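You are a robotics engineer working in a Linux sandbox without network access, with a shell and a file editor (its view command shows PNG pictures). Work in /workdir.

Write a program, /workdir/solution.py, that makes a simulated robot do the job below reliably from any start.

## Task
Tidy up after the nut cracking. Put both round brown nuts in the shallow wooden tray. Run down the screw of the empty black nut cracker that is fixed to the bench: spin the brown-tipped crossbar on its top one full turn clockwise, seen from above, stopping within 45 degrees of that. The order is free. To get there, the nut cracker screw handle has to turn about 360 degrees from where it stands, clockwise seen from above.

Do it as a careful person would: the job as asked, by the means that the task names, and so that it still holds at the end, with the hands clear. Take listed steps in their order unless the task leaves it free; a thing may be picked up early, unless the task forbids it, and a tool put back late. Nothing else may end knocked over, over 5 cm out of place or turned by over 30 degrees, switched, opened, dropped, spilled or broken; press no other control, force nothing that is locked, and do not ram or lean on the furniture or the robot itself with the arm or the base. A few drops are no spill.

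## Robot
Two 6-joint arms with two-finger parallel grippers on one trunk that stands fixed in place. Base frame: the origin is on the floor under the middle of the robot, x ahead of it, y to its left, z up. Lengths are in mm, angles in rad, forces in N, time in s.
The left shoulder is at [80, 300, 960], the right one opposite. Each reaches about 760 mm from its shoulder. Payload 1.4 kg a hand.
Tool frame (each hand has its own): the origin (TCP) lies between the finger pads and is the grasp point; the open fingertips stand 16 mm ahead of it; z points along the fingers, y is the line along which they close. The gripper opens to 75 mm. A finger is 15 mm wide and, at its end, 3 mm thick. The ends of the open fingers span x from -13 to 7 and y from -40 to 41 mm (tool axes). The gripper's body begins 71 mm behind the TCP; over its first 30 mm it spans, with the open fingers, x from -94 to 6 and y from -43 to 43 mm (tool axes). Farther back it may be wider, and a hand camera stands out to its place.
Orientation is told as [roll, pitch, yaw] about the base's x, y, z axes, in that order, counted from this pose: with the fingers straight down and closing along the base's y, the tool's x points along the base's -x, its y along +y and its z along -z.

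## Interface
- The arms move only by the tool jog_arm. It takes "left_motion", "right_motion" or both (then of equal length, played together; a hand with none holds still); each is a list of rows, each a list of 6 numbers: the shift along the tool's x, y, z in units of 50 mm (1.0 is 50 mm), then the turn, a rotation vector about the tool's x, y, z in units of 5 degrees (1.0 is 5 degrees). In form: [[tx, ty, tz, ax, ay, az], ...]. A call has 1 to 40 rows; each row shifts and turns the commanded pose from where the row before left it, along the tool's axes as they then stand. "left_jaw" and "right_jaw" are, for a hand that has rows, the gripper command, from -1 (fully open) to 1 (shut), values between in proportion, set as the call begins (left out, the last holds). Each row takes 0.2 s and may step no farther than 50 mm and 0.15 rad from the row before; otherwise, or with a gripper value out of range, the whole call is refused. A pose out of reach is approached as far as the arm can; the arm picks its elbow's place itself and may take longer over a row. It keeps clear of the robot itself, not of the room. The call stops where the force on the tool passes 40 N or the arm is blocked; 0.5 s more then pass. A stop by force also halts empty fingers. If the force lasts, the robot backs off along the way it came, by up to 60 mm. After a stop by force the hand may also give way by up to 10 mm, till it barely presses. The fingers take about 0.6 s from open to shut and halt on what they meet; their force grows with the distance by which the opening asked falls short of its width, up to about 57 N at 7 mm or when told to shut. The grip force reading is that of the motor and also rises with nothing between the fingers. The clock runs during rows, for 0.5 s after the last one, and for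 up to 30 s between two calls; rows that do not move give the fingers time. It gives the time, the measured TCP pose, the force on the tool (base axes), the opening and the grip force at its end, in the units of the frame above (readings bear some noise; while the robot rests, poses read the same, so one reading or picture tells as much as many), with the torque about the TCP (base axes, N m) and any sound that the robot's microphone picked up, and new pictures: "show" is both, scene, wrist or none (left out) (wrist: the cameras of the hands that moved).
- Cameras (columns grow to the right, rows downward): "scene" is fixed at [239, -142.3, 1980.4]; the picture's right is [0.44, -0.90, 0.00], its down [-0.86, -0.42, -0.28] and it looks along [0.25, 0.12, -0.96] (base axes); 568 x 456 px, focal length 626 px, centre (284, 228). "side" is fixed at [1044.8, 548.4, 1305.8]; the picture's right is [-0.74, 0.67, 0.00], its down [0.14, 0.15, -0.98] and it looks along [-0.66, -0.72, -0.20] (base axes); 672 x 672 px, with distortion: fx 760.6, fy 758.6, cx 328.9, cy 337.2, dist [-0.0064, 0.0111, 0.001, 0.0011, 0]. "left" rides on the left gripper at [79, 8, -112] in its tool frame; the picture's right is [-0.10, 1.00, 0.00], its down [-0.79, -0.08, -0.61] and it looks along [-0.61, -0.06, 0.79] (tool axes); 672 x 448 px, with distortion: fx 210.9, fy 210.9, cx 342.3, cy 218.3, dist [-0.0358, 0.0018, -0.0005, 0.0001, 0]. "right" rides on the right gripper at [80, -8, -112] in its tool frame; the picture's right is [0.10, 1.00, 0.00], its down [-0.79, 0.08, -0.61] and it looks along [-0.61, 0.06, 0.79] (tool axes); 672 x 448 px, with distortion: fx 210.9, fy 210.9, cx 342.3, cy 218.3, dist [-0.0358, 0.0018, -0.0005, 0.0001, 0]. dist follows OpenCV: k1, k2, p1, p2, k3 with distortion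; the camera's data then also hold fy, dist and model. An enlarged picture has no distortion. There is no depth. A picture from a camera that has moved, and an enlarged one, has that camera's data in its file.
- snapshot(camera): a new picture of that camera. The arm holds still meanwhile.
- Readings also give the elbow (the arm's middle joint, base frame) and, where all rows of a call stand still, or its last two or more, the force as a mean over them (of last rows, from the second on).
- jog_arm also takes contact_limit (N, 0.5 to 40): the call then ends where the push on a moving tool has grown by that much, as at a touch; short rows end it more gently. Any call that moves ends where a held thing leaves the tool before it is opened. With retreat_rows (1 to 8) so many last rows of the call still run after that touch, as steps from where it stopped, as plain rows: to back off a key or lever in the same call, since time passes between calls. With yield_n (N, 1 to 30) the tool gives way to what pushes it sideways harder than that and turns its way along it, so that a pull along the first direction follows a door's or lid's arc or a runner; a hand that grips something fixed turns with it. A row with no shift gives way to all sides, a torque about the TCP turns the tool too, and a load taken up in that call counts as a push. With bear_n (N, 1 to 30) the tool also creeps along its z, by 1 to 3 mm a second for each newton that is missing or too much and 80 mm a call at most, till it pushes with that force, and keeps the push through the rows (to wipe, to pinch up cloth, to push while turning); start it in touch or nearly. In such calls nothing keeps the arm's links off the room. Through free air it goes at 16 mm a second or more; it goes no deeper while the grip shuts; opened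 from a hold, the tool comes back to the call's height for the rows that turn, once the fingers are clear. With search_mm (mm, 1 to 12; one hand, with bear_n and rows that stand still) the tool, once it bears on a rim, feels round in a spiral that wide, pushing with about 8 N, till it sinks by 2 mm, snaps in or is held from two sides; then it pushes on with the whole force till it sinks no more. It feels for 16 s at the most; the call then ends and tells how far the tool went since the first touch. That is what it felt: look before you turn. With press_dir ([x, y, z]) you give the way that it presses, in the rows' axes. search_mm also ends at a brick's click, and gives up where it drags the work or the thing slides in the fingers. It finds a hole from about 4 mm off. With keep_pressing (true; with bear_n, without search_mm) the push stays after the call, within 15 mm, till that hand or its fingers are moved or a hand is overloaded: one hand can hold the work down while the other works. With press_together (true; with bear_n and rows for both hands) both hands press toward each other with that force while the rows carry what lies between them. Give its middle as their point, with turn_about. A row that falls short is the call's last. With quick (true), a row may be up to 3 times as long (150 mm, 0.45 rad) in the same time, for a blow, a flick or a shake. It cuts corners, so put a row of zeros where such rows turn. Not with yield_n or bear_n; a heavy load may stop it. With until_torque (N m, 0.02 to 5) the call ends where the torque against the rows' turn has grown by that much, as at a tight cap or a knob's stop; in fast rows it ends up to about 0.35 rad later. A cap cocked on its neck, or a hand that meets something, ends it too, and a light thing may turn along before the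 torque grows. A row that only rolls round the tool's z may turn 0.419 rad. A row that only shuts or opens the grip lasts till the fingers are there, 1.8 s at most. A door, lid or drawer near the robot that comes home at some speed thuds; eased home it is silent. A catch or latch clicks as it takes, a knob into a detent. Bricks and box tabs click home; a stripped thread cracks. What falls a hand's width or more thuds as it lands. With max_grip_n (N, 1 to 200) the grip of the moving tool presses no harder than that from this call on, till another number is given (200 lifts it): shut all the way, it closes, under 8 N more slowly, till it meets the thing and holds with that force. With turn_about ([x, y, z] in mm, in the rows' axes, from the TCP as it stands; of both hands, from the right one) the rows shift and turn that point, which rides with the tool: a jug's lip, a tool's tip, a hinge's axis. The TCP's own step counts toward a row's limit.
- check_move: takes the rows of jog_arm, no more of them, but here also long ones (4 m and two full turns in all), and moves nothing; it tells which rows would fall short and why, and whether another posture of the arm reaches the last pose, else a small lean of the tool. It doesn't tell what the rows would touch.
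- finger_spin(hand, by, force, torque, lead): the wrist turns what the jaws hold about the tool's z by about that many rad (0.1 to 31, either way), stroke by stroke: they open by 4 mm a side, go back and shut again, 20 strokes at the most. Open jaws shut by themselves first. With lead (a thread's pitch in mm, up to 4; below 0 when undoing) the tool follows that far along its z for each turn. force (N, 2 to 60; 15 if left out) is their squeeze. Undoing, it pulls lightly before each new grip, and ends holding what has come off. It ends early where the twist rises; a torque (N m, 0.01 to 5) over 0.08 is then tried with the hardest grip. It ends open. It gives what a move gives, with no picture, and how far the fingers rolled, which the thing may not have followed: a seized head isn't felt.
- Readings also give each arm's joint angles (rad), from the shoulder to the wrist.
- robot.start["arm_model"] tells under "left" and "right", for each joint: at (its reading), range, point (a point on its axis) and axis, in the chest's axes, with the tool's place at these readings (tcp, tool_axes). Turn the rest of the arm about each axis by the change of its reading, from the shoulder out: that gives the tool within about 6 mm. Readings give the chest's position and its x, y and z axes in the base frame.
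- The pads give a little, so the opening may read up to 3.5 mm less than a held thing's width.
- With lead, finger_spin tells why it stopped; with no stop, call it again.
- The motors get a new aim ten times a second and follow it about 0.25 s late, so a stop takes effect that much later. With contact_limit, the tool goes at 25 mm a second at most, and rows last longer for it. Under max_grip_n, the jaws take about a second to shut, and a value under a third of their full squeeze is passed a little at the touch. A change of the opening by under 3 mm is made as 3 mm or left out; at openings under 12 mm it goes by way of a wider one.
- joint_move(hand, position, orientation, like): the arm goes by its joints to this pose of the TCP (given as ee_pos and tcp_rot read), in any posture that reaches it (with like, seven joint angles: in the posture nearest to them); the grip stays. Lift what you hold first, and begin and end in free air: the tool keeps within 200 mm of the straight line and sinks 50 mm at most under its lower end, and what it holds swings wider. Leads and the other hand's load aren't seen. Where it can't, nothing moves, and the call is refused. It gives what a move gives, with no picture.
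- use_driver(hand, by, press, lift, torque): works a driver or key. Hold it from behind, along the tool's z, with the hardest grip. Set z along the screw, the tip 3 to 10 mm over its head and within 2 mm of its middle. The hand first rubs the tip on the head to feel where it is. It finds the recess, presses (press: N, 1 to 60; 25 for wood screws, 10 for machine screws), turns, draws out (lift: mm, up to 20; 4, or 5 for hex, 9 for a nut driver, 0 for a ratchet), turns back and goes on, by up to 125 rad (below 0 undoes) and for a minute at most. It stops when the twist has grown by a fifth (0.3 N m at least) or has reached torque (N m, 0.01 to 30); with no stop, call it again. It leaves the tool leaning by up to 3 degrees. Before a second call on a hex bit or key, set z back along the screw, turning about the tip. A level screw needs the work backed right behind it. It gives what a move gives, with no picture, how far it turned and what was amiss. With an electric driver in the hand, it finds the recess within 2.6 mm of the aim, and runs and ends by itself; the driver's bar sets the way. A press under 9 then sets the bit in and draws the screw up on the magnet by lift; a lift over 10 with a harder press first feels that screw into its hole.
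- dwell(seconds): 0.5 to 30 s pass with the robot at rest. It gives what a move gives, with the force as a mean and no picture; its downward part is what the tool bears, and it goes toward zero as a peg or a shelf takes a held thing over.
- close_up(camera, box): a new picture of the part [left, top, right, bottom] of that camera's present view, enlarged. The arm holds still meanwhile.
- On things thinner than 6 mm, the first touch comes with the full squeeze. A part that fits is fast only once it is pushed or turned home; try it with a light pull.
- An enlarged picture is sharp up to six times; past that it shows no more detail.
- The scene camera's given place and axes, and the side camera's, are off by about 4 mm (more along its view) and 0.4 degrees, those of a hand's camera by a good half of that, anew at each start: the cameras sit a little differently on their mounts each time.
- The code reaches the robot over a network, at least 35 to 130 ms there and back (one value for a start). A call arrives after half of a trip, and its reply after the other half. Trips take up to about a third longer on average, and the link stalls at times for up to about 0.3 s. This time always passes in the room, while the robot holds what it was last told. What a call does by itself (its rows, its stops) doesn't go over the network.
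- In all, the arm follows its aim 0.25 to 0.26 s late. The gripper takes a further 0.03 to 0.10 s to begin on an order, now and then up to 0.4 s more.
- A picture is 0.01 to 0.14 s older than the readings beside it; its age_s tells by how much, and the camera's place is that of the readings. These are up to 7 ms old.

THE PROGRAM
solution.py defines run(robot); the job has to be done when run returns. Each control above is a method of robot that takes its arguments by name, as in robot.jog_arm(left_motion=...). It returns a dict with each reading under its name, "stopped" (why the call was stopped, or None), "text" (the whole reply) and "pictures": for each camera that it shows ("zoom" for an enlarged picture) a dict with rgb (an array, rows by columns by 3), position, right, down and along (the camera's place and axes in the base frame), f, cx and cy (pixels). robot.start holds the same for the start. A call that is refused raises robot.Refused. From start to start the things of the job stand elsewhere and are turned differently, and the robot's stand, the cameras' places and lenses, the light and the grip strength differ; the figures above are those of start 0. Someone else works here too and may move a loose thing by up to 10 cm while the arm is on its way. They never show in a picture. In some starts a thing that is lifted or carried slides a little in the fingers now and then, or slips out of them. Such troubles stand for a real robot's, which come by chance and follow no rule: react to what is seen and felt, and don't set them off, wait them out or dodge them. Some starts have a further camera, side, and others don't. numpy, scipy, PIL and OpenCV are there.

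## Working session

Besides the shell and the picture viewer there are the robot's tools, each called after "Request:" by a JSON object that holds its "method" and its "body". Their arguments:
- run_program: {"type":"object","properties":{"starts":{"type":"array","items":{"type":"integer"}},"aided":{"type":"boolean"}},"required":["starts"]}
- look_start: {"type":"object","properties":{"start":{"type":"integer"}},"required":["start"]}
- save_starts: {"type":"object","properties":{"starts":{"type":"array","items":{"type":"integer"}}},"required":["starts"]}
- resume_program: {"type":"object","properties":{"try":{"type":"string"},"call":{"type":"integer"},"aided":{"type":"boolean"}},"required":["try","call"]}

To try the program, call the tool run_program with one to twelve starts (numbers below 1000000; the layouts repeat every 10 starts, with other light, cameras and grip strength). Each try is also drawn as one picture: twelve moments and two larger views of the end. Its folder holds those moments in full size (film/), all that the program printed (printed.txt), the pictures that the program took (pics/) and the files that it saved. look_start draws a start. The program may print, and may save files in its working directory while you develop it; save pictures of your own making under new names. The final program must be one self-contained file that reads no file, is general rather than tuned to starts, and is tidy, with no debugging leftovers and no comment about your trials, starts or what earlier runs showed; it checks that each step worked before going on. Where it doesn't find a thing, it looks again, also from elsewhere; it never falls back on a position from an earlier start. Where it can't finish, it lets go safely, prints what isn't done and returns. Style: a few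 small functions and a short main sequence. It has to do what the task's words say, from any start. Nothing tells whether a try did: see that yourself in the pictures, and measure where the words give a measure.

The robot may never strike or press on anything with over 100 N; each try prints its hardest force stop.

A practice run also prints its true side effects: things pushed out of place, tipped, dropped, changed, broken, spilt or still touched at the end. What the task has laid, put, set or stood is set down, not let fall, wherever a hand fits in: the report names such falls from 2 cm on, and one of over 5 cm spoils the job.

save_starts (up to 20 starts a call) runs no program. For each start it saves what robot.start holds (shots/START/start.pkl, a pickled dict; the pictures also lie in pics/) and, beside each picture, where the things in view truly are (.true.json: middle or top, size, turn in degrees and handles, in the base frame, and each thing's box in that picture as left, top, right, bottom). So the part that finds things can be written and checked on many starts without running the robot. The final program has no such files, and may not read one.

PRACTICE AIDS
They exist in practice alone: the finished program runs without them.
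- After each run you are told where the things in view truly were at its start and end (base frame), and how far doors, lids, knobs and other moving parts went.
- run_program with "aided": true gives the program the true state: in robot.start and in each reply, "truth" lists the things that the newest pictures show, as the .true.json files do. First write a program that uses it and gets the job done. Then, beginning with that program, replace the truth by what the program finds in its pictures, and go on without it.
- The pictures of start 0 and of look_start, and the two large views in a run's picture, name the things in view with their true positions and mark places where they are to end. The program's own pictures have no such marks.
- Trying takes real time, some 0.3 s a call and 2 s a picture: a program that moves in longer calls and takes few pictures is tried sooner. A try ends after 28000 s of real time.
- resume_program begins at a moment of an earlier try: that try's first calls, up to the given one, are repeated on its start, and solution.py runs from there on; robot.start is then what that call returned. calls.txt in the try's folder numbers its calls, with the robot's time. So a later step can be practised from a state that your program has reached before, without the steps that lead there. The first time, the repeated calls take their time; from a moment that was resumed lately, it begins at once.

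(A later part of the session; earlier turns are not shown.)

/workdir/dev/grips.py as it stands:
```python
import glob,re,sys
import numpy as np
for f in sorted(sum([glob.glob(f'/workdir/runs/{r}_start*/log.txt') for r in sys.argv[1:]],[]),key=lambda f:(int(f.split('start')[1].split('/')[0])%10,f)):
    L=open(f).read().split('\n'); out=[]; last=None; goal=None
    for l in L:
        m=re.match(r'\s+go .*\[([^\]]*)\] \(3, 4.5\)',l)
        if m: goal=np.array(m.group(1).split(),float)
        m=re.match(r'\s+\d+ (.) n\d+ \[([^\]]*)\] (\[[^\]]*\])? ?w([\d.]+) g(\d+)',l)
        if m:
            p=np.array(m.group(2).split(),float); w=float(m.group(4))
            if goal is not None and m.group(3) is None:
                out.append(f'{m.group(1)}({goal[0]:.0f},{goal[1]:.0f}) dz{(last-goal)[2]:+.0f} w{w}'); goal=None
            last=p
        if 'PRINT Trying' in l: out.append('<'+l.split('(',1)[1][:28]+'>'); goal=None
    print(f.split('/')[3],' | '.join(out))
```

Request:
{"method": "run_program", "body": {"starts": [157,167,177,161,171,159,155,154]}}

```text
start 157: the program ran to its end; ended at 472 s after 351 calls; force stops 0; side effects: none; picture: runs/017_start157/film.png
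truly, at the start (base frame, mm): macadamia nut middle [624.0, -13.0, 891.0], turned 138.0 degrees; nut tray middle [683.0, 129.0, 892.0], turned -108.0 degrees; macadamia nut middle [650.0, -117.0, 891.0], turned -137.0 degrees; nut cracker screw handle middle [707.0, -71.0, 1035.0], turned to 45.0 degrees (shut 0.0, open 900.0); inverter power switch middle [399.0, -625.0, 784.0], turned to 24.0 degrees (shut 0.0, open 24.0); meter clear key middle [502.0, -624.0, 1071.0], slid to -0.0 (shut 0.0, open 3.0); nut cracker screw foot middle [707.0, -71.0, 947.0], slid to 1.0 (shut -1.0, open 21.0); meter zero key middle [478.0, -648.0, 1071.0], slid to -0.0 (shut 0.0, open 3.0); meter seven key middle [502.0, -624.0, 1104.0], slid to -0.0 (shut 0.0, open 3.0); meter eight key middle [478.0, -648.0, 1104.0], slid to -0.0 (shut 0.0, open 3.0); meter enter key middle [454.0, -672.0, 1071.0], slid to -0.0 (shut 0.0, open 3.0); meter four key middle [502.0, -624.0, 1137.0], slid to -0.0 (shut 0.0, open 3.0); meter nine key middle [454.0, -672.0, 1104.0], slid to -0.0 (shut 0.0, open 3.0); meter five key middle [478.0, -648.0, 1137.0], slid to -0.0 (shut 0.0, open 3.0); meter one key middle [502.0, -624.0, 1170.0], slid to -0.0 (shut 0.0, open 3.0)
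truly, at the end (base frame, mm): macadamia nut middle [679.0, 141.0, 895.0], turned 177.0 degrees; nut tray middle [683.0, 129.0, 892.0], turned -108.0 degrees; macadamia nut middle [653.0, 99.0, 895.0], turned -143.0 degrees; nut cracker screw handle middle [707.0, -71.0, 1035.0], turned to 409.2 degrees (shut 0.0, open 900.0); meter clear key middle [502.0, -624.0, 1071.0], slid to -0.0 (shut 0.0, open 3.0); meter seven key middle [502.0, -624.0, 1104.0], slid to -0.0 (shut 0.0, open 3.0); meter zero key middle [478.0, -648.0, 1071.0], slid to -0.0 (shut 0.0, open 3.0); meter eight key middle [478.0, -648.0, 1104.0], slid to -0.0 (shut 0.0, open 3.0); meter four key middle [502.0, -624.0, 1137.0], slid to -0.0 (shut 0.0, open 3.0); meter enter key middle [454.0, -672.0, 1071.0], slid to -0.0 (shut 0.0, open 3.0); meter five key middle [478.0, -648.0, 1137.0], slid to -0.0 (shut 0.0, open 3.0); meter nine key middle [454.0, -672.0, 1104.0], slid to -0.0 (shut 0.0, open 3.0); meter one key middle [502.0, -624.0, 1170.0], slid to -0.0 (shut 0.0, open 3.0); inverter power switch middle [399.0, -625.0, 784.0], turned to 24.0 degrees (shut 0.0, open 24.0); meter two key middle [478.0, -648.0, 1170.0], slid to -0.0 (shut 0.0, open 3.0); meter six key middle [454.0, -672.0, 1137.0], slid to -0.0 (shut 0.0, open 3.0)
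truly, parts that move: nut cracker screw handle turns from 0 (shut) to 900 (open) degrees: 45 at the start, 45 to 409.2 on the way, 409.2 at the end; inverter power switch turns from 0 (shut) to 24 (open) degrees: 24 at the start, 24 to 24 on the way, 24 at the end; meter clear key slides from 0 (shut) to 3 (open) mm: -0 at the start, -0 to -0 on the way, -0 at the end; nut cracker screw foot slides from -1 (shut) to 21 (open) mm: 1 at the start, 1 to 9.1 on the way, 9.1 at the end; meter zero key slides from 0 (shut) to 3 (open) mm: -0 at the start, -0 to -0 on the way, -0 at the end; meter seven key slides from 0 (shut) to 3 (open) mm: -0 at the start, -0 to -0 on the way, -0 at the end; meter eight key slides from 0 (shut) to 3 (open) mm: -0 at the start, -0 to -0 on the way, -0 at the end; meter enter key slides from 0 (shut) to 3 (open) mm: -0 at the start, -0 to -0 on the way, -0 at the end
Trying again: putting both nuts in the tray (the nut is at the end of the arm's reach).

start 167: the program ran to its end; ended at 417 s after 301 calls; force stops 0; side effects: none; picture: runs/017_start167/film.png
truly, at the start (base frame, mm): macadamia nut middle [624.0, -13.0, 891.0], turned 138.0 degrees; nut tray middle [683.0, 129.0, 892.0], turned -108.0 degrees; macadamia nut middle [650.0, -117.0, 891.0], turned -137.0 degrees; nut cracker screw handle middle [707.0, -71.0, 1035.0], turned to 45.0 degrees (shut 0.0, open 900.0); inverter power switch middle [399.0, -625.0, 784.0], turned to 24.0 degrees (shut 0.0, open 24.0); nut cracker screw foot middle [707.0, -71.0, 947.0], slid to 1.0 (shut -1.0, open 21.0); meter clear key middle [502.0, -624.0, 1071.0], slid to -0.0 (shut 0.0, open 3.0); meter zero key middle [478.0, -648.0, 1071.0], slid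 to -0.0 (shut 0.0, open 3.0); meter seven key middle [502.0, -624.0, 1104.0], slid to -0.0 (shut 0.0, open 3.0); meter eight key middle [478.0, -648.0, 1104.0], slid to -0.0 (shut 0.0, open 3.0); meter enter key middle [454.0, -672.0, 1071.0], slid to -0.0 (shut 0.0, open 3.0); meter four key middle [502.0, -624.0, 1137.0], slid to -0.0 (shut 0.0, open 3.0); meter nine key middle [454.0, -672.0, 1104.0], slid to -0.0 (shut 0.0, open 3.0); meter five key middle [478.0, -648.0, 1137.0], slid to -0.0 (shut 0.0, open 3.0); meter one key middle [502.0, -624.0, 1170.0], slid to -0.0 (shut 0.0, open 3.0)
truly, at the end (base frame, mm): macadamia nut middle [673.0, 143.0, 895.0], turned 150.0 degrees; nut tray middle [683.0, 129.0, 892.0], turned -108.0 degrees; macadamia nut middle [669.0, 101.0, 895.0], turned -133.0 degrees; nut cracker screw handle middle [707.0, -71.0, 1035.0], turned to 408.5 degrees (shut 0.0, open 900.0); meter clear key middle [502.0, -624.0, 1071.0], slid to -0.0 (shut 0.0, open 3.0); meter seven key middle [502.0, -624.0, 1104.0], slid to -0.0 (shut 0.0, open 3.0); meter zero key middle [478.0, -648.0, 1071.0], slid to -0.0 (shut 0.0, open 3.0); meter four key middle [502.0, -624.0, 1137.0], slid to -0.0 (shut 0.0, open 3.0); meter eight key middle [478.0, -648.0, 1104.0], slid to -0.0 (shut 0.0, open 3.0); meter enter key middle [454.0, -672.0, 1071.0], slid to -0.0 (shut 0.0, open 3.0); meter five key middle [478.0, -648.0, 1137.0], slid to -0.0 (shut 0.0, open 3.0); meter one key middle [502.0, -624.0, 1170.0], slid to -0.0 (shut 0.0, open 3.0); meter nine key middle [454.0, -672.0, 1104.0], slid to -0.0 (shut 0.0, open 3.0); inverter power switch middle [399.0, -625.0, 784.0], turned to 24.0 degrees (shut 0.0, open 24.0); meter two key middle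 [478.0, -648.0, 1170.0], slid to -0.0 (shut 0.0, open 3.0); meter six key middle [454.0, -672.0, 1137.0], slid to -0.0 (shut 0.0, open 3.0)
truly, parts that move: nut cracker screw handle turns from 0 (shut) to 900 (open) degrees: 45 at the start, 45 to 408.5 on the way, 408.5 at the end; inverter power switch turns from 0 (shut) to 24 (open) degrees: 24 at the start, 24 to 24 on the way, 24 at the end; nut cracker screw foot slides from -1 (shut) to 21 (open) mm: 1 at the start, 1 to 9.1 on the way, 9.1 at the end; meter clear key slides from 0 (shut) to 3 (open) mm: -0 at the start, -0 to -0 on the way, -0 at the end; meter zero key slides from 0 (shut) to 3 (open) mm: -0 at the start, -0 to -0 on the way, -0 at the end; meter seven key slides from 0 (shut) to 3 (open) mm: -0 at the start, -0 to -0 on the way, -0 at the end; meter eight key slides from 0 (shut) to 3 (open) mm: -0 at the start, -0 to -0 on the way, -0 at the end; meter enter key slides from 0 (shut) to 3 (open) mm: -0 at the start, -0 to -0 on the way, -0 at the end
Trying again: putting both nuts in the tray (the nut is at the end of the arm's reach).

start 177: the program ran to its end; ended at 397 s after 278 calls; force stops 0; side effects: none; picture: runs/017_start177/film.png
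truly, at the start (base frame, mm): macadamia nut middle [624.0, -13.0, 891.0], turned 138.0 degrees; nut tray middle [683.0, 129.0, 892.0], turned -108.0 degrees; macadamia nut middle [650.0, -117.0, 891.0], turned -137.0 degrees; nut cracker screw handle middle [707.0, -71.0, 1035.0], turned to 45.0 degrees (shut 0.0, open 900.0); inverter power switch middle [399.0, -625.0, 784.0], turned to 24.0 degrees (shut 0.0, open 24.0); inverter mute button middle [362.0, -666.0, 785.0], slid to -0.0 (shut 0.0, open 3.0); meter clear key middle [502.0, -624.0, 1071.0], slid to -0.0 (shut 0.0, open 3.0); nut cracker screw foot middle [707.0, -71.0, 947.0], slid to 1.0 (shut -1.0, open 21.0); meter zero key middle [478.0, -648.0, 1071.0], slid to -0.0 (shut 0.0, open 3.0); meter seven key middle [502.0, -624.0, 1104.0], slid to -0.0 (shut 0.0, open 3.0); meter eight key middle [478.0, -648.0, 1104.0], slid to -0.0 (shut 0.0, open 3.0); meter enter key middle [454.0, -672.0, 1071.0], slid to -0.0 (shut 0.0, open 3.0); meter four key middle [502.0, -624.0, 1137.0], slid to -0.0 (shut 0.0, open 3.0); meter nine key middle [454.0, -672.0, 1104.0], slid to -0.0 (shut 0.0, open 3.0); meter five key middle [478.0, -648.0, 1137.0], slid to -0.0 (shut 0.0, open 3.0); meter one key middle [502.0, -624.0, 1170.0], slid to -0.0 (shut 0.0, open 3.0)
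truly, at the end (base frame, mm): macadamia nut middle [674.0, 139.0, 895.0], turned 152.0 degrees; nut tray middle [683.0, 129.0, 892.0], turned -108.0 degrees; macadamia nut middle [675.0, 94.0, 895.0], turned -123.0 degrees; nut cracker screw handle middle [707.0, -71.0, 1035.0], turned to 407.1 degrees (shut 0.0, open 900.0); meter clear key middle [502.0, -624.0, 1071.0], slid to -0.0 (shut 0.0, open 3.0); meter seven key middle [502.0, -624.0, 1104.0], slid to -0.0 (shut 0.0, open 3.0); meter zero key middle [478.0, -648.0, 1071.0], slid to -0.0 (shut 0.0, open 3.0); meter eight key middle [478.0, -648.0, 1104.0], slid to -0.0 (shut 0.0, open 3.0); meter four key middle [502.0, -624.0, 1137.0], slid to -0.0 (shut 0.0, open 3.0); meter enter key middle [454.0, -672.0, 1071.0], slid to -0.0 (shut 0.0, open 3.0); meter five key middle [478.0, -648.0, 1137.0], slid to -0.0 (shut 0.0, open 3.0); meter nine key middle [454.0, -672.0, 1104.0], slid to -0.0 (shut 0.0, open 3.0); meter one key middle [502.0, -624.0, 1170.0], slid to -0.0 (shut 0.0, open 3.0); inverter power switch middle [399.0, -625.0, 784.0], turned to 24.0 degrees (shut 0.0, open 24.0); meter six key middle [454.0, -672.0, 1137.0], slid to -0.0 (shut 0.0, open 3.0); meter two key middle [478.0, -648.0, 1170.0], slid to -0.0 (shut 0.0, open 3.0)
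truly, parts that move: nut cracker screw handle turns from 0 (shut) to 900 (open) degrees: 45 at the start, 45 to 407.1 on the way, 407.1 at the end; inverter power switch turns from 0 (shut) to 24 (open) degrees: 24 at the start, 24 to 24 on the way, 24 at the end; inverter mute button slides from 0 (shut) to 3 (open) mm: -0 at the start, -0 to -0 on the way, -0 at the end; meter clear key slides from 0 (shut) to 3 (open) mm: -0 at the start, -0 to -0 on the way, -0 at the end; nut cracker screw foot slides from -1 (shut) to 21 (open) mm: 1 at the start, 1 to 9 on the way, 9 at the end; meter zero key slides from 0 (shut) to 3 (open) mm: -0 at the start, -0 to -0 on the way, -0 at the end; meter seven key slides from 0 (shut) to 3 (open) mm: -0 at the start, -0 to -0 on the way, -0 at the end; meter eight key slides from 0 (shut) to 3 (open) mm: -0 at the start, -0 to -0 on the way, -0 at the end

start 161: the program ran to its end; ended at 385 s after 273 calls; force stops 0; side effects: none; picture: runs/017_start161/film.png
truly, at the start (base frame, mm): macadamia nut middle [631.0, -9.0, 891.0], turned 95.0 degrees; nut tray middle [683.0, 137.0, 892.0], turned -2.0 degrees; macadamia nut middle [585.0, -105.0, 891.0], turned 159.0 degrees; nut cracker screw handle middle [700.0, 0.0, 1035.0], turned to 45.0 degrees (shut 0.0, open 900.0); rechargeable battery middle [650.0, 404.0, 887.0], turned -95.0 degrees; rechargeable battery middle [650.0, 444.0, 887.0], turned -82.0 degrees; rechargeable battery middle [650.0, 484.0, 887.0], turned -96.0 degrees; empty drink can middle [570.0, 660.0, 937.0], turned 166.0 degrees; wind-up lantern switch middle [794.0, 200.0, 920.0], slid to -0.0 (shut 0.0, open 3.0); nut cracker screw foot middle [700.0, 0.0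, 947.0], slid to 1.0 (shut -1.0, open 21.0); battery charger middle [820.0, 400.0, 895.0], turned -90.0 degrees; empty drink can middle [670.0, 650.0, 937.0], turned -112.0 degrees
truly, at the end (base frame, mm): macadamia nut middle [675.0, 135.0, 895.0], turned 86.0 degrees; nut tray middle [685.0, 137.0, 892.0], turned -2.0 degrees; macadamia nut middle [704.0, 128.0, 895.0], turned -176.0 degrees; nut cracker screw handle middle [700.0, 0.0, 1035.0], turned to 423.2 degrees (shut 0.0, open 900.0); rechargeable battery middle [650.0, 404.0, 887.0], turned -95.0 degrees; rechargeable battery middle [650.0, 444.0, 887.0], turned -82.0 degrees; rechargeable battery middle [650.0, 484.0, 887.0], turned -96.0 degrees
truly, parts that move: nut cracker screw handle turns from 0 (shut) to 900 (open) degrees: 45 at the start, 45 to 423.2 on the way, 423.2 at the end; wind-up lantern switch slides from 0 (shut) to 3 (open) mm: -0 at the start, -0 to -0 on the way, -0 at the end; nut cracker screw foot slides from -1 (shut) to 21 (open) mm: 1 at the start, 1 to 9.4 on the way, 9.4 at the end; wind-up lantern crank turns from 0 (shut) to 360 (open) degrees: -0 at the start, -0 to -0 on the way, -0 at the end; bottom left spares cabinet drawer slides from 0 (shut) to 125 (open) mm: 0 at the start, 0 to 0 on the way, 0 at the end; bottom third spares cabinet drawer slides from 0 (shut) to 125 (open) mm: 0 at the start, 0 to 0 on the way, 0 at the end; bottom right spares cabinet drawer slides from 0 (shut) to 125 (open) mm: 0 at the start, 0 to 0 on the way, 0 at the end; bottom second spares cabinet drawer slides from 0 (shut) to 125 (open) mm: 0 at the start, 0 to 0 on the way, 0 at the end

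start 171: the program ran to its end; ended at 411 s after 285 calls; force stops 0; side effects: none; picture: runs/017_start171/film.png
truly, at the start (base frame, mm): macadamia nut middle [631.0, -9.0, 891.0], turned 95.0 degrees; nut tray middle [683.0, 137.0, 892.0], turned -2.0 degrees; macadamia nut middle [585.0, -105.0, 891.0], turned 159.0 degrees; nut cracker screw handle middle [700.0, 0.0, 1035.0], turned to 45.0 degrees (shut 0.0, open 900.0); rechargeable battery middle [650.0, 404.0, 887.0], turned -95.0 degrees; rechargeable battery middle [650.0, 444.0, 887.0], turned -82.0 degrees; rechargeable battery middle [650.0, 484.0, 887.0], turned -96.0 degrees; empty drink can middle [570.0, 660.0, 937.0], turned 166.0 degrees; wind-up lantern switch middle [794.0, 200.0, 920.0], slid to -0.0 (shut 0.0, open 3.0); nut cracker screw foot middle [700.0, 0.0, 947.0], slid to 1.0 (shut -1.0, open 21.0); battery charger middle [820.0, 400.0, 895.0], turned -90.0 degrees; empty drink can middle [670.0, 650.0, 937.0], turned -112.0 degrees
truly, at the end (base frame, mm): macadamia nut middle [652.0, 136.0, 895.0], turned 99.0 degrees; nut tray middle [684.0, 137.0, 892.0], turned -2.0 degrees; macadamia nut middle [700.0, 137.0, 895.0], turned -176.0 degrees; nut cracker screw handle middle [700.0, 0.0, 1035.0], turned to 412.8 degrees (shut 0.0, open 900.0); rechargeable battery middle [650.0, 404.0, 887.0], turned -95.0 degrees; rechargeable battery middle [650.0, 444.0, 887.0], turned -82.0 degrees; rechargeable battery middle [650.0, 484.0, 887.0], turned -96.0 degrees
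truly, parts that move: nut cracker screw handle turns from 0 (shut) to 900 (open) degrees: 45 at the start, 44 to 412.8 on the way, 412.8 at the end; wind-up lantern switch slides from 0 (shut) to 3 (open) mm: -0 at the start, -0 to -0 on the way, -0 at the end; nut cracker screw foot slides from -1 (shut) to 21 (open) mm: 1 at the start, 1 to 9.2 on the way, 9.2 at the end; wind-up lantern crank turns from 0 (shut) to 360 (open) degrees: -0 at the start, -0 to -0 on the way, -0 at the end; bottom third spares cabinet drawer slides from 0 (shut) to 125 (open) mm: 0 at the start, 0 to 0 on the way, 0 at the end; bottom right spares cabinet drawer slides from 0 (shut) to 125 (open) mm: 0 at the start, 0 to 0 on the way, 0 at the end; bottom second spares cabinet drawer slides from 0 (shut) to 125 (open) mm: 0 at the start, 0 to 0 on the way, 0 at the end; bottom left spares cabinet drawer slides from 0 (shut) to 125 (open) mm: 0 at the start, 0 to 0 on the way, 0 at the end

start 159: the program ran to its end; ended at 302 s after 222 calls; force stops 0; side effects: none; picture: runs/017_start159/film.png
truly, at the start (base frame, mm): macadamia nut middle [499.0, -102.0, 891.0], turned 28.0 degrees; nut tray middle [554.0, 14.0, 892.0], turned -86.0 degrees; macadamia nut middle [461.0, -137.0, 891.0], turned 156.0 degrees; nut cracker screw handle middle [566.0, -141.0, 1035.0], turned to 45.0 degrees (shut 0.0, open 900.0); nut cracker screw foot middle [566.0, -141.0, 947.0], slid to 1.0 (shut -1.0, open 21.0); inverter power switch middle [258.0, -696.0, 784.0], turned to 24.0 degrees (shut 0.0, open 24.0); meter clear key middle [361.0, -695.0, 1071.0], slid to -0.0 (shut 0.0, open 3.0)
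truly, at the end (base frame, mm): macadamia nut middle [549.0, 43.0, 895.0], turned 33.0 degrees; nut tray middle [554.0, 14.0, 892.0], turned -85.0 degrees; macadamia nut middle [565.0, -3.0, 895.0], turned -175.0 degrees; nut cracker screw handle middle [566.0, -141.0, 1035.0], turned to 406.6 degrees (shut 0.0, open 900.0); nut cracker screw foot middle [566.0, -141.0, 939.0], slid to 9.0 (shut -1.0, open 21.0); meter clear key middle [361.0, -695.0, 1071.0], slid to -0.0 (shut 0.0, open 3.0); meter seven key middle [361.0, -695.0, 1104.0], slid to -0.0 (shut 0.0, open 3.0); meter four key middle [361.0, -695.0, 1137.0], slid to -0.0 (shut 0.0, open 3.0); meter zero key middle [337.0, -719.0, 1071.0], slid to -0.0 (shut 0.0, open 3.0); meter one key middle [361.0, -695.0, 1170.0], slid to -0.0 (shut 0.0, open 3.0); meter eight key middle [337.0, -719.0, 1104.0], slid to -0.0 (shut 0.0, open 3.0); meter five key middle [337.0, -719.0, 1137.0], slid to -0.0 (shut 0.0, open 3.0); meter enter key middle [313.0, -743.0, 1071.0], slid to -0.0 (shut 0.0, open 3.0); meter two key middle [337.0, -719.0, 1170.0], slid to -0.0 (shut 0.0, open 3.0); meter nine key middle [313.0, -743.0, 1104.0], slid to -0.0 (shut 0.0, open 3.0)
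truly, parts that move: nut cracker screw handle turns from 0 (shut) to 900 (open) degrees: 45 at the start, 45 to 406.6 on the way, 406.6 at the end; nut cracker screw foot slides from -1 (shut) to 21 (open) mm: 1 at the start, 1 to 9 on the way, 9 at the end; inverter power switch turns from 0 (shut) to 24 (open) degrees: 24 at the start, 24 to 24 on the way, 24 at the end; meter clear key slides from 0 (shut) to 3 (open) mm: -0 at the start, -0 to -0 on the way, -0 at the end; meter seven key slides from 0 (shut) to 3 (open) mm: -0 at the start, -0 to -0 on the way, -0 at the end; meter zero key slides from 0 (shut) to 3 (open) mm: -0 at the start, -0 to -0 on the way, -0 at the end; meter four key slides from 0 (shut) to 3 (open) mm: -0 at the start, -0 to -0 on the way, -0 at the end; meter eight key slides from 0 (shut) to 3 (open) mm: -0 at the start, -0 to -0 on the way, -0 at the end

start 155: the program ran to its end; ended at 344 s after 234 calls; force stops 0; side effects: none; picture: runs/017_start155/film.png
truly, at the start (base frame, mm): macadamia nut middle [563.0, -144.0, 891.0], turned -13.0 degrees; nut tray middle [684.0, -42.0, 892.0], turned -50.0 degrees; macadamia nut middle [502.0, -74.0, 891.0], turned -5.0 degrees; nut cracker screw handle middle [636.0, -212.0, 1035.0], turned to 45.0 degrees (shut 0.0, open 900.0); nut cracker screw foot middle [636.0, -212.0, 947.0], slid to 1.0 (shut -1.0, open 21.0)
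truly, at the end (base frame, mm): macadamia nut middle [657.0, -31.0, 895.0], turned 11.0 degrees; nut tray middle [679.0, -47.0, 892.0], turned -54.0 degrees; macadamia nut middle [676.0, -69.0, 895.0], turned -5.0 degrees; nut cracker screw handle middle [636.0, -212.0, 1035.0], turned to 406.7 degrees (shut 0.0, open 900.0); nut cracker screw foot middle [636.0, -212.0, 939.0], slid to 9.0 (shut -1.0, open 21.0)
truly, parts that move: nut cracker screw handle turns from 0 (shut) to 900 (open) degrees: 45 at the start, 45 to 406.7 on the way, 406.7 at the end; nut cracker screw foot slides from -1 (shut) to 21 (open) mm: 1 at the start, 1 to 9 on the way, 9 at the end; wind-up lantern crank turns from 0 (shut) to 360 (open) degrees: -0 at the start, -0 to -0 on the way, -0 at the end; wind-up lantern switch slides from 0 (shut) to 3 (open) mm: -0 at the start, -0 to -0 on the way, -0 at the end; bottom third spares cabinet drawer slides from 0 (shut) to 125 (open) mm: 0 at the start, 0 to 0 on the way, 0 at the end; bottom second spares cabinet drawer slides from 0 (shut) to 125 (open) mm: 0 at the start, 0 to 0 on the way, 0 at the end; third second spares cabinet drawer slides from 0 (shut) to 125 (open) mm: 0 at the start, 0 to 0 on the way, 0 at the end

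start 154: the program ran to its end; ended at 391 s after 266 calls; force stops 0; side effects: none; picture: runs/017_start154/film.png
truly, at the start (base frame, mm): macadamia nut middle [469.0, -20.0, 891.0], turned 133.0 degrees; nut tray middle [651.0, 0.0, 892.0], turned -15.0 degrees; macadamia nut middle [475.0, -186.0, 891.0], turned -94.0 degrees; nut cracker screw handle middle [566.0, -141.0, 1035.0], turned to 45.0 degrees (shut 0.0, open 900.0); nut cracker screw foot middle [566.0, -141.0, 947.0], slid to 1.0 (shut -1.0, open 21.0); inverter power switch middle [258.0, -696.0, 784.0], turned to 24.0 degrees (shut 0.0, open 24.0); meter clear key middle [361.0, -695.0, 1071.0], slid to -0.0 (shut 0.0, open 3.0)
truly, at the end (base frame, mm): macadamia nut middle [653.0, -9.0, 895.0], turned 141.0 degrees; nut tray middle [651.0, 0.0, 892.0], turned -15.0 degrees; macadamia nut middle [627.0, 14.0, 895.0], turned -69.0 degrees; nut cracker screw handle middle [566.0, -141.0, 1035.0], turned to 405.2 degrees (shut 0.0, open 900.0); nut cracker screw foot middle [566.0, -141.0, 939.0], slid to 9.0 (shut -1.0, open 21.0); meter clear key middle [361.0, -695.0, 1071.0], slid to -0.0 (shut 0.0, open 3.0); meter seven key middle [361.0, -695.0, 1104.0], slid to -0.0 (shut 0.0, open 3.0); meter four key middle [361.0, -695.0, 1137.0], slid to -0.0 (shut 0.0, open 3.0); meter zero key middle [337.0, -719.0, 1071.0], slid to -0.0 (shut 0.0, open 3.0); meter one key middle [361.0, -695.0, 1170.0], slid to -0.0 (shut 0.0, open 3.0); meter eight key middle [337.0, -719.0, 1104.0], slid to -0.0 (shut 0.0, open 3.0); meter five key middle [337.0, -719.0, 1137.0], slid to -0.0 (shut 0.0, open 3.0); meter two key middle [337.0, -719.0, 1170.0], slid to -0.0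 (shut 0.0, open 3.0); meter enter key middle [313.0, -743.0, 1071.0], slid to -0.0 (shut 0.0, open 3.0); bottom right spares cabinet drawer middle [597.0, -407.0, 1329.0], slid to 0.0 (shut 0.0, open 125.0); meter nine key middle [313.0, -743.0, 1104.0], slid to -0.0 (shut 0.0, open 3.0)
truly, parts that move: nut cracker screw handle turns from 0 (shut) to 900 (open) degrees: 45 at the start, 45 to 405.2 on the way, 405.2 at the end; nut cracker screw foot slides from -1 (shut) to 21 (open) mm: 1 at the start, 1 to 9 on the way, 9 at the end; inverter power switch turns from 0 (shut) to 24 (open) degrees: 24 at the start, 24 to 24 on the way, 24 at the end; meter clear key slides from 0 (shut) to 3 (open) mm: -0 at the start, -0 to -0 on the way, -0 at the end; meter seven key slides from 0 (shut) to 3 (open) mm: -0 at the start, -0 to -0 on the way, -0 at the end; meter zero key slides from 0 (shut) to 3 (open) mm: -0 at the start, -0 to -0 on the way, -0 at the end; meter four key slides from 0 (shut) to 3 (open) mm: -0 at the start, -0 to -0 on the way, -0 at the end; meter eight key slides from 0 (shut) to 3 (open) mm: -0 at the start, -0 to -0 on the way, -0 at the end
```

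```bash
cd /workdir; cp dev/sol.py dev/sol_v6.py; python dev/grips.py 017; for s in 157 161; do echo == $s; grep "SURVEY\|PUSH\|FOLLOW_BAR\|PRINT\|EASE" runs/017_start$s/log.txt | cut -c1-200; done; grep -h "TIPS" runs/017_*/log.txt | awk '{printf "%s ",$2}'
```

```text
017_start161 r(582,-104) dz+2 w24.8 | l(550,6) dz+5 w24.1 | l(625,-5) dz+5 w24.5
017_start171 r(582,-111) dz+1 w24.8 | l(555,2) dz+2 w24.4 | l(625,-12) dz+2 w24.8
017_start154 l(460,-14) dz+1 w24.6 | r(465,-185) dz+1 w24.6 | l(497,-30) dz+4 w24.8
017_start155 r(552,-137) dz+2 w24.2 | r(492,-69) dz+2 w25.0
017_start157 <the nut is at the end of the> | r(610,-9) dz+0 w24.8 | l(568,-5) dz+3 w24.6 | r(639,-116) dz+2 w25.0 | l(566,-6) dz+3 w24.6
017_start167 l(616,-7) dz+2 w24.1 | <the nut is at the end of the> | r(644,-119) dz+2 w24.9 | l(571,-6) dz+2 w24.5
017_start177 l(627,-13) dz+2 w24.2 | r(654,-125) dz+4 w25.0 | l(580,-12) dz+2 w24.4
017_start159 r(450,-129) dz+1 w24.9 | l(491,-89) dz+3 w24.6
== 157
SURVEY (array([ 704.,  -66., 1034.]), 0.0, 314.0, array([676.9, 132.1, 905. ]), 72.0, [array([616. ,  -8. , 891.5]), array([ 642.6, -111.6,  891.5])])
PRINT Trying again: putting both nuts in the tray (the nut is at the end of the arm's reach).
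SURVEY (array([ 704.,  -66., 1034.]), 0.0, 314.0, array([676.9, 132.1, 905. ]), 72.0, [array([616.1,  -8. , 891.5]), array([ 642.7, -111.1,  891.5])])
SURVEY (array([ 704.,  -66., 1034.]), 0.0, 314.0, array([676.9, 132.1, 905. ]), 72.0, [array([572.1,  -7.5, 891.5]), array([ 642.6, -111.6,  891.5])])
SURVEY (array([ 704.,  -66., 1034.]), 0.0, 314.0, array([676.9, 132.1, 905. ]), 72.0, [array([673.2, 145.8, 896. ]), array([ 642.6, -111.6,  891.5])])
SURVEY (array([ 704.,  -66., 1034.]), 0.0, 314.0, array([676.9, 132.1, 905. ]), 72.0, [array([673.2, 145.8, 896. ]), array([571. ,  -8.5, 891.5])])
SURVEY (array([ 704.,  -66., 1034.]), 0.0, 314.0, array([676.9, 132.1, 905. ]), 72.0, [array([673.2, 145.8, 896. ]), array([647.5, 104.9, 896. ])])
FOLLOW_BAR (0.0, 0.0)
PUSH right 20 120
FOLLOW_BAR (82.0, np.float64(98.0))
PUSH right 118 140
FOLLOW_BAR (62.0, np.float64(118.0))
PUSH right -42 58
FOLLOW_BAR (140.0, np.float64(220.0))
PUSH right 60 140
FOLLOW_BAR (62.0, np.float64(298.0))
PUSH right -42 20
FOLLOW_BAR (176.0, np.float64(364.0))
== 161
SURVEY (array([ 701.4,    6. , 1034. ]), 46.0, 358.0, array([684.1, 141.7, 905. ]), 178.0, [array([ 586.5, -102.7,  891.5]), array([631.4,  -6. , 891.5])])
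SURVEY (array([ 701.4,    6. , 1034. ]), 46.0, 358.0, array([684.1, 141.7, 905. ]), 178.0, [array([554.4,   4. , 891.5]), array([631.4,  -6. , 891.5])])
EASE [-12.7   3.7 -24.8   0.5  -4.6]
SURVEY (array([ 701.4,    6. , 1034. ]), 46.0, 358.0, array([686.1, 141.6, 905. ]), 178.0, [array([631.4,  -6. , 891.5]), array([705.2, 132.3, 896. ])])
SURVEY (array([ 701.4,    6. , 1034. ]), 46.0, 358.0, array([686.1, 141.6, 905. ]), 178.0, [array([675.5, 138.4, 896. ]), array([705.2, 132.5, 896. ])])
FOLLOW_BAR (46.0, 0.0)
PUSH right -20 80
FOLLOW_BAR (120.0, np.float64(106.0))
PUSH right 86 140
FOLLOW_BAR (66.0, np.float64(160.0))
PUSH right -40 60
FOLLOW_BAR (144.0, np.float64(262.0))
PUSH left 11 109
FOLLOW_BAR (28.0, np.float64(378.0))
0.59 0.84 0.93 0.60 0.60 0.59 0.90 0.65 0.89 0.86 0.56 0.71 0.82 0.72 0.57 0.51 0.81 0.70 0.57 0.70 0.90 0.52 0.69 0.51 0.81 0.71 0.97 0.68 0.97 0.77 0.60 0.76 0.86 0.67 0.87 0.70 0.61 0.68 0.76 0.69 0.97 0.74 0.97 0.72 0.61 0.70 0.81 0.69 0.63 0.68 
```

```bash
cd /workdir; n=$(grep -n "PUSH" runs/017_start161/log.txt | tail -1 | cut -d: -f1); sed -n "$n,\$p" runs/017_start161/log.txt | cut -c1-150 | head -42; echo; grep -n "SURVEY" runs/017_start155/log.txt | cut -c1-200; awk '/g30|g[2-9][0-9]/ && !/w0\.[0-9]/ || /SIGHT \(/ || /EASE/' runs/017_start155/log.txt | cut -c1-130 | head -50
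```

```text
PUSH left 11 109
   343 l n4 [ 287.4  301.2 1018.8    0.5   30. ]  w0.0 g41 F [ 1. -1.  0.]   
  go [ 436.6  180.1 1056.2  -12.1   54. ] [ 648.    30.4 1078.9  -24.6   78. ] (20, 5)
   345 l n6 [ 372.3  229.1 1037.2   -7.5   43.6] [-4.6  0.6 -4.  -0.5 -0.8] w0.0 g40 F [-3.  2. -2.]   
   347 l n6 [ 466.2  158.4 1066.1  -13.8   59.1] [-0.2  2.6  2.5  0.8  0.3] w0.0 g41 F [-3.  3. -2.]   
   348 l n6 [ 556.2   84.  1087.7  -22.    73.2] [0.3 0.9 1.7 0.1 0. ] w0.0 g40 F [-7.  4. -3.]   
   350 l n6 [ 648.5   27.6 1085.8  -24.6   79.2] [ 0.5 -2.8  6.9 -0.   1.2] w0.0 g40 F [-10.   6.  -4.]   
   351 l n2 [ 648.3   28.2 1084.1  -24.8   78.5] [ 0.2 -1.5  3.5 -0.2  0.2] w0.0 g41 F [-6.  3. -2.]   
   352 l n2 [ 648.3   28.8 1081.3  -24.8   78.1] [ 0.3 -1.   1.1 -0.1 -0. ] w0.0 g41 F [-3.  2. -0.]   
 SIGHT20 0.70 [-8.6 -4.1  7.2] dist 177
SIGHT (True, array([ -0.6, -16.5,  18.6]))
  go [ 541.4   46.7 1078.9  -21.4   78. ] [ 541.4   46.7 1030.9  -21.4   78. ] (15, 4)
   355 l n6 [ 573.7   44.  1063.9  -22.8   76.3] [  3.4   0.7 -13.8  -0.5  -1.7] w0.0 g41 F [ 2.  0. -0.]   
   356 l n6 [ 539.7   46.7 1044.3  -21.3   79.3] [-1.7 -0.1 13.4  0.2  1.3] w0.0 g40 F [1. 1. 2.]   
   357 l n2 [ 540.4   46.2 1033.7  -21.3   78.5] [-0.6 -0.6 -0.5  0.1  0.2] w0.0 g41 F [ 2. -0.  1.]   
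  go  [ 625.2   13.8 1030.9  -21.4   78. ] (8, 3)
   359 l n6 [ 579.9   29.1 1028.4  -21.    78.2] [-2.9 -0.9 -3.9  0.4 -0. ] w0.0 g41 F [-6.  2. -1.]   
   361 l n6 [ 625.3   13.8 1031.4  -21.4   78.1] [ 0.1 -0.1  0.5  0.   0.1] w0.0 g41 F [-8.  4. -1.]   
  go [ 640.4   34.9 1030.9  -21.4   78. ] [ 719.2   56.1 1030.9  -24.6   78. ] (5, 4)
   363 l n6 [ 641.9   34.5 1032.4  -21.5   77.8] [ 1.4 -0.4  1.5 -0.1 -0.2] w0.0 g41 F [-1.  1. -1.]   
   365 l n6 [ 651.9   48.8 1030.7  -25.4   77.9] [-1.7 -3.5 -0.2 -0.8 -0.1] w0.0 g41 F [-4.  2. -0.]   
   366 l n5 [ 667.4   58.9 1030.1  -25.3   78.2] [-1.3 -2.5 -0.8 -0.6  0.2] w0.0 g41 F [-13.   4.  -2.]   
   368 l n5 [ 683.7   62.2 1030.9  -25.1   77.5] [-2.1 -3.2  0.  -0.5 -0.5] w0.0 g41 F [-11.   3.  -3.]   
   370 l n5 [ 700.4   58.1 1031.3  -25.5   78. ] [-2.9 -5.3  0.4 -0.9 -0. ] w0.0 g41 F [-9.  1. -1.]   
   371 l n5 [ 725.6   70.3 1032.3  -22.7   78.6] [ 6.3 14.2  1.4  2.   0.6] w0.0 g40 F [-16.   5.  -4.]   
   372 l n2 [ 724.5   66.2 1030.   -22.9   77.9] [ 3.7  6.5 -1.2  1.2 -0.2] w0.0 g41 F [ 2. -0.  0.]   
   373 l n2 [ 721.    57.7 1027.9  -24.2   77.7] [ 0.4 -0.9 -2.8 -0.  -0.3] w0.0 g41 F [-3.  1. -0.]   
  go  [ 710.9   67.4 1027.9  -24.2   77.7] (7,)
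   374 l n3 [ 711.    63.3 1016.2  -24.6   76.3] [  0.1  -4.1 -11.7  -0.4  -1.4] w0.0 g41 F [12. -5.  2.]   
  go  [ 622.7  103.7 1039.9  -24.6   76.3] (12,)
   376 l n5 [ 661.9   86.  1029.2  -24.7   76.5] [-0.   0.2 -0.1 -0.1  0.2] w0.0 g41 F [ 8. -4.  0.]   
   378 l n4 [ 623.   103.6 1039.5  -24.7   76.5] [ 0.3 -0.2 -0.4 -0.1  0.2] w0.0 g40 F [ 7. -4.  1.]   
  go [ 456.4  201.7 1029.8  -12.4   53.2] [ 289.9  299.9 1020.     0.    30. ] (20,)
   380 l n5 [ 540.7  150.3 1040.2  -19.4   66. ] [ 1.  -2.4  5.6 -0.8  1.1] w0.0 g41 F [ 6. -2.  1.]   
   381 l n5 [ 454.9  201.3 1031.6  -12.1   53. ] [-1.6 -0.5  1.9  0.3 -0.2] w0.0 g41 F [ 6. -3.  2.]   
   383 l n5 [ 373.9  251.9 1025.8   -6.3   42.1] [ 0.7  1.   0.9 -0.1  0.5] w0.0 g41 F [ 0. -0. -1.]   
   384 l n5 [ 288.6  300.7 1021.1    0.7   29.7] [-1.3  0.8  1.1  0.7 -0.3] w0.0 g41 F [ 3. -2.  3.]   
 FIT bar_match 1.16 [ 703.2    4.7 1034. ] 28.0
FOLLOW_BAR (28.0, np.float64(378.0))

16:SURVEY (array([ 635., -205., 1034.]), 1.0, 314.0, array([681.2, -34.4, 905. ]), 130.0, [array([ 557.5, -136. ,  891.5]), array([496.5, -67. , 891.5])])
72:SURVEY (array([ 635., -205., 1034.]), 1.0, 314.0, array([681.2, -34.4, 905. ]), 130.0, [array([656.1, -18.8, 896. ]), array([496.5, -67. , 891.5])])
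133:SURVEY (array([ 635., -205., 1034.]), 1.0, 314.0, array([676.3, -39. , 905. ]), 126.0, [array([652., -22., 896.]), array([671.4, -60.5, 896. ])])
SIGHT (True, array([ 5.9, -1. ,  8.1]))
SIGHT (True, array([ 6.4, -6. ,  6.6]))
SIGHT (True, array([ 8.7, -6. ,  4. ]))
   54 r n4 [ 554.2 -136.2  897.     8.6   44.5]  w24.2 g29 F [-2. -0.  2.]   
   56 r n5 [ 538.  -140.   905.5    8.6   43.9] [  4.   -0.7 -11.6   0.2  -0.4] w24.2 g30 F [ 4.  1. -0.]   
   57 r n5 [ 514.4 -139.6  939.9    8.4   43.7] [ 0.6  2.7  2.6  0.2 -0.3] w24.2 g30 F [ 5.  2. -0.]   
   61 r n6 [ 541.  -115.8  942.2   22.1   47.2] [-5.7 -1.3  4.4 -0.5  0.2] w24.2 g29 F [-6. -2. -2.]   
   63 r n6 [579.4 -88.8 937.9  26.2  48.4] [ 1.9 -2.8  0.8 -0.6  0.4] w24.1 g30 F [-6. -2. -1.]   
   65 r n6 [608.7 -55.8 937.1  31.3  48.9] [ 0.5  1.7  0.6  0.2 -0.1] w24.1 g29 F [4. 1. 2.]   
   67 r n6 [638.2 -30.8 936.   35.3  50. ] [-0.7 -1.9  0.1 -0.1  0. ] w24.1 g29 F [-15.  -6.  -3.]   
   68 r n5 [641.8 -27.3 916.6  35.4  49.3] [-1.2 -0.6 -1.   0.1 -0.7] w24.1 g29 F [-14.  -5.  -3.]   
   70 r n5 [647.3 -21.6 904.2  35.6  50.2] [-0.4  1.   5.   0.2  0.2] w24.1 g30 F [2. 1. 1.]   
   71 r n2 [650.5 -21.3 903.7  35.6  51. ] [2.9 1.1 3.3 0.2 0.9] w24.1 g30 F [ 2. -0.  2.]   
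   72 r n2 [651.6 -20.4 903.7  35.5  51.5] [3.2 1.9 3.4 0.1 1.3] w24.1 g29 F [2. 1. 2.]   
   73 r n2 [650.4 -21.  903.3  35.5  51.1] [1.7 1.1 3.  0.1 0.7] w24.1 g29 F [-7. -3.  0.]   
SIGHT (True, array([ 8.4, -7.8, 10.6]))
SIGHT (True, array([ 5.3, -0.4,  7.5]))
SIGHT (True, array([ 4.3, -2.7,  6.8]))
SIGHT (True, array([ 5.8, -3.5,  4.9]))
   115 r n4 [493.2 -69.  897.9  27.9  37.2]  w25.0 g30 F [-4. -2.  0.]   
   116 r n5 [481.3 -76.7 911.2  28.3  37. ] [ 3.4  0.3 -8.9  0.3 -0.1] w25.0 g30 F [ 4.  2. -0.]   
   118 r n4 [466.8 -83.8 940.4  28.1  37.3] [ 1.2 -0.3  2.5  0.   0.3] w25.0 g30 F [ 5.  3. -1.]   
   122 r n6 [499.4 -78.6 940.   29.7  43.6] [-6.7 -2.2  2.1 -0.2 -0.6] w25.0 g30 F [-3. -2. -1.]   
   124 r n6 [550.2 -73.4 939.7  30.2  46.3] [ 2.7  1.3  2.3 -0.   0.5] w25.0 g30 F [-10.  -3.  -3.]   
   126 r n6 [588.6 -70.9 938.7  30.6  47.7] [-0.3  2.1  1.9 -0.1  0.4] w25.0 g30 F [-8. -2. -1.]   
   127 r n5 [623.7 -72.6 937.1  30.7  48.5] [ 0.3 -1.   0.8 -0.2 -0.2] w25.0 g30 F [-4.  1. -1.]   
   129 r n5 [659.1 -68.9 937.3  31.4  50.5] [1.3 1.2 1.5 0.1 0.5] w25.0 g29 F [-10.  -3.  -2.]   
   130 r n5 [662.8 -67.7 920.2  31.6  50.2] [-0.3 -1.   2.   0.3 -0. ] w25.0 g29 F [2. 2. 3.]   
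   132 r n5 [667.5 -65.  904.2  31.8  50.4] [ 0.4 -0.5  5.   0.5  0.4] w25.0 g30 F [-10.  -2.   1.]   
   133 r n2 [668.9 -64.5 904.   31.5  50.7] [1.7 0.1 3.6 0.1 0.6] w25.0 g30 F [-5. -2.  2.]   
   134 r n2 [670.2 -62.9 903.9  31.4  51. ] [2.6 1.6 3.5 0.  0.8] w25.0 g30 F [2. 0. 4.]   
   135 r n2 [670.6 -63.  903.8  31.4  51.2] [2.7 1.1 3.5 0.1 1. ] w25.0 g29 F [ 1. -0.  3.]   
SIGHT (True, array([11.2, -3.6,  9.5]))
EASE [ 1.6 -1.1 21.4  0.4  2. ]
SIGHT (True, array([-1.7, -5.7, 13.8]))
SIGHT (True, array([-1.7, -6.1, 14.8]))
SIGHT (True, array([-3.6, -6.5, 15.2]))
SIGHT (True, array([-3.1, -8.9, 15.8]))
SIGHT (True, array([-1.6, -6.6, 14.8]))
```

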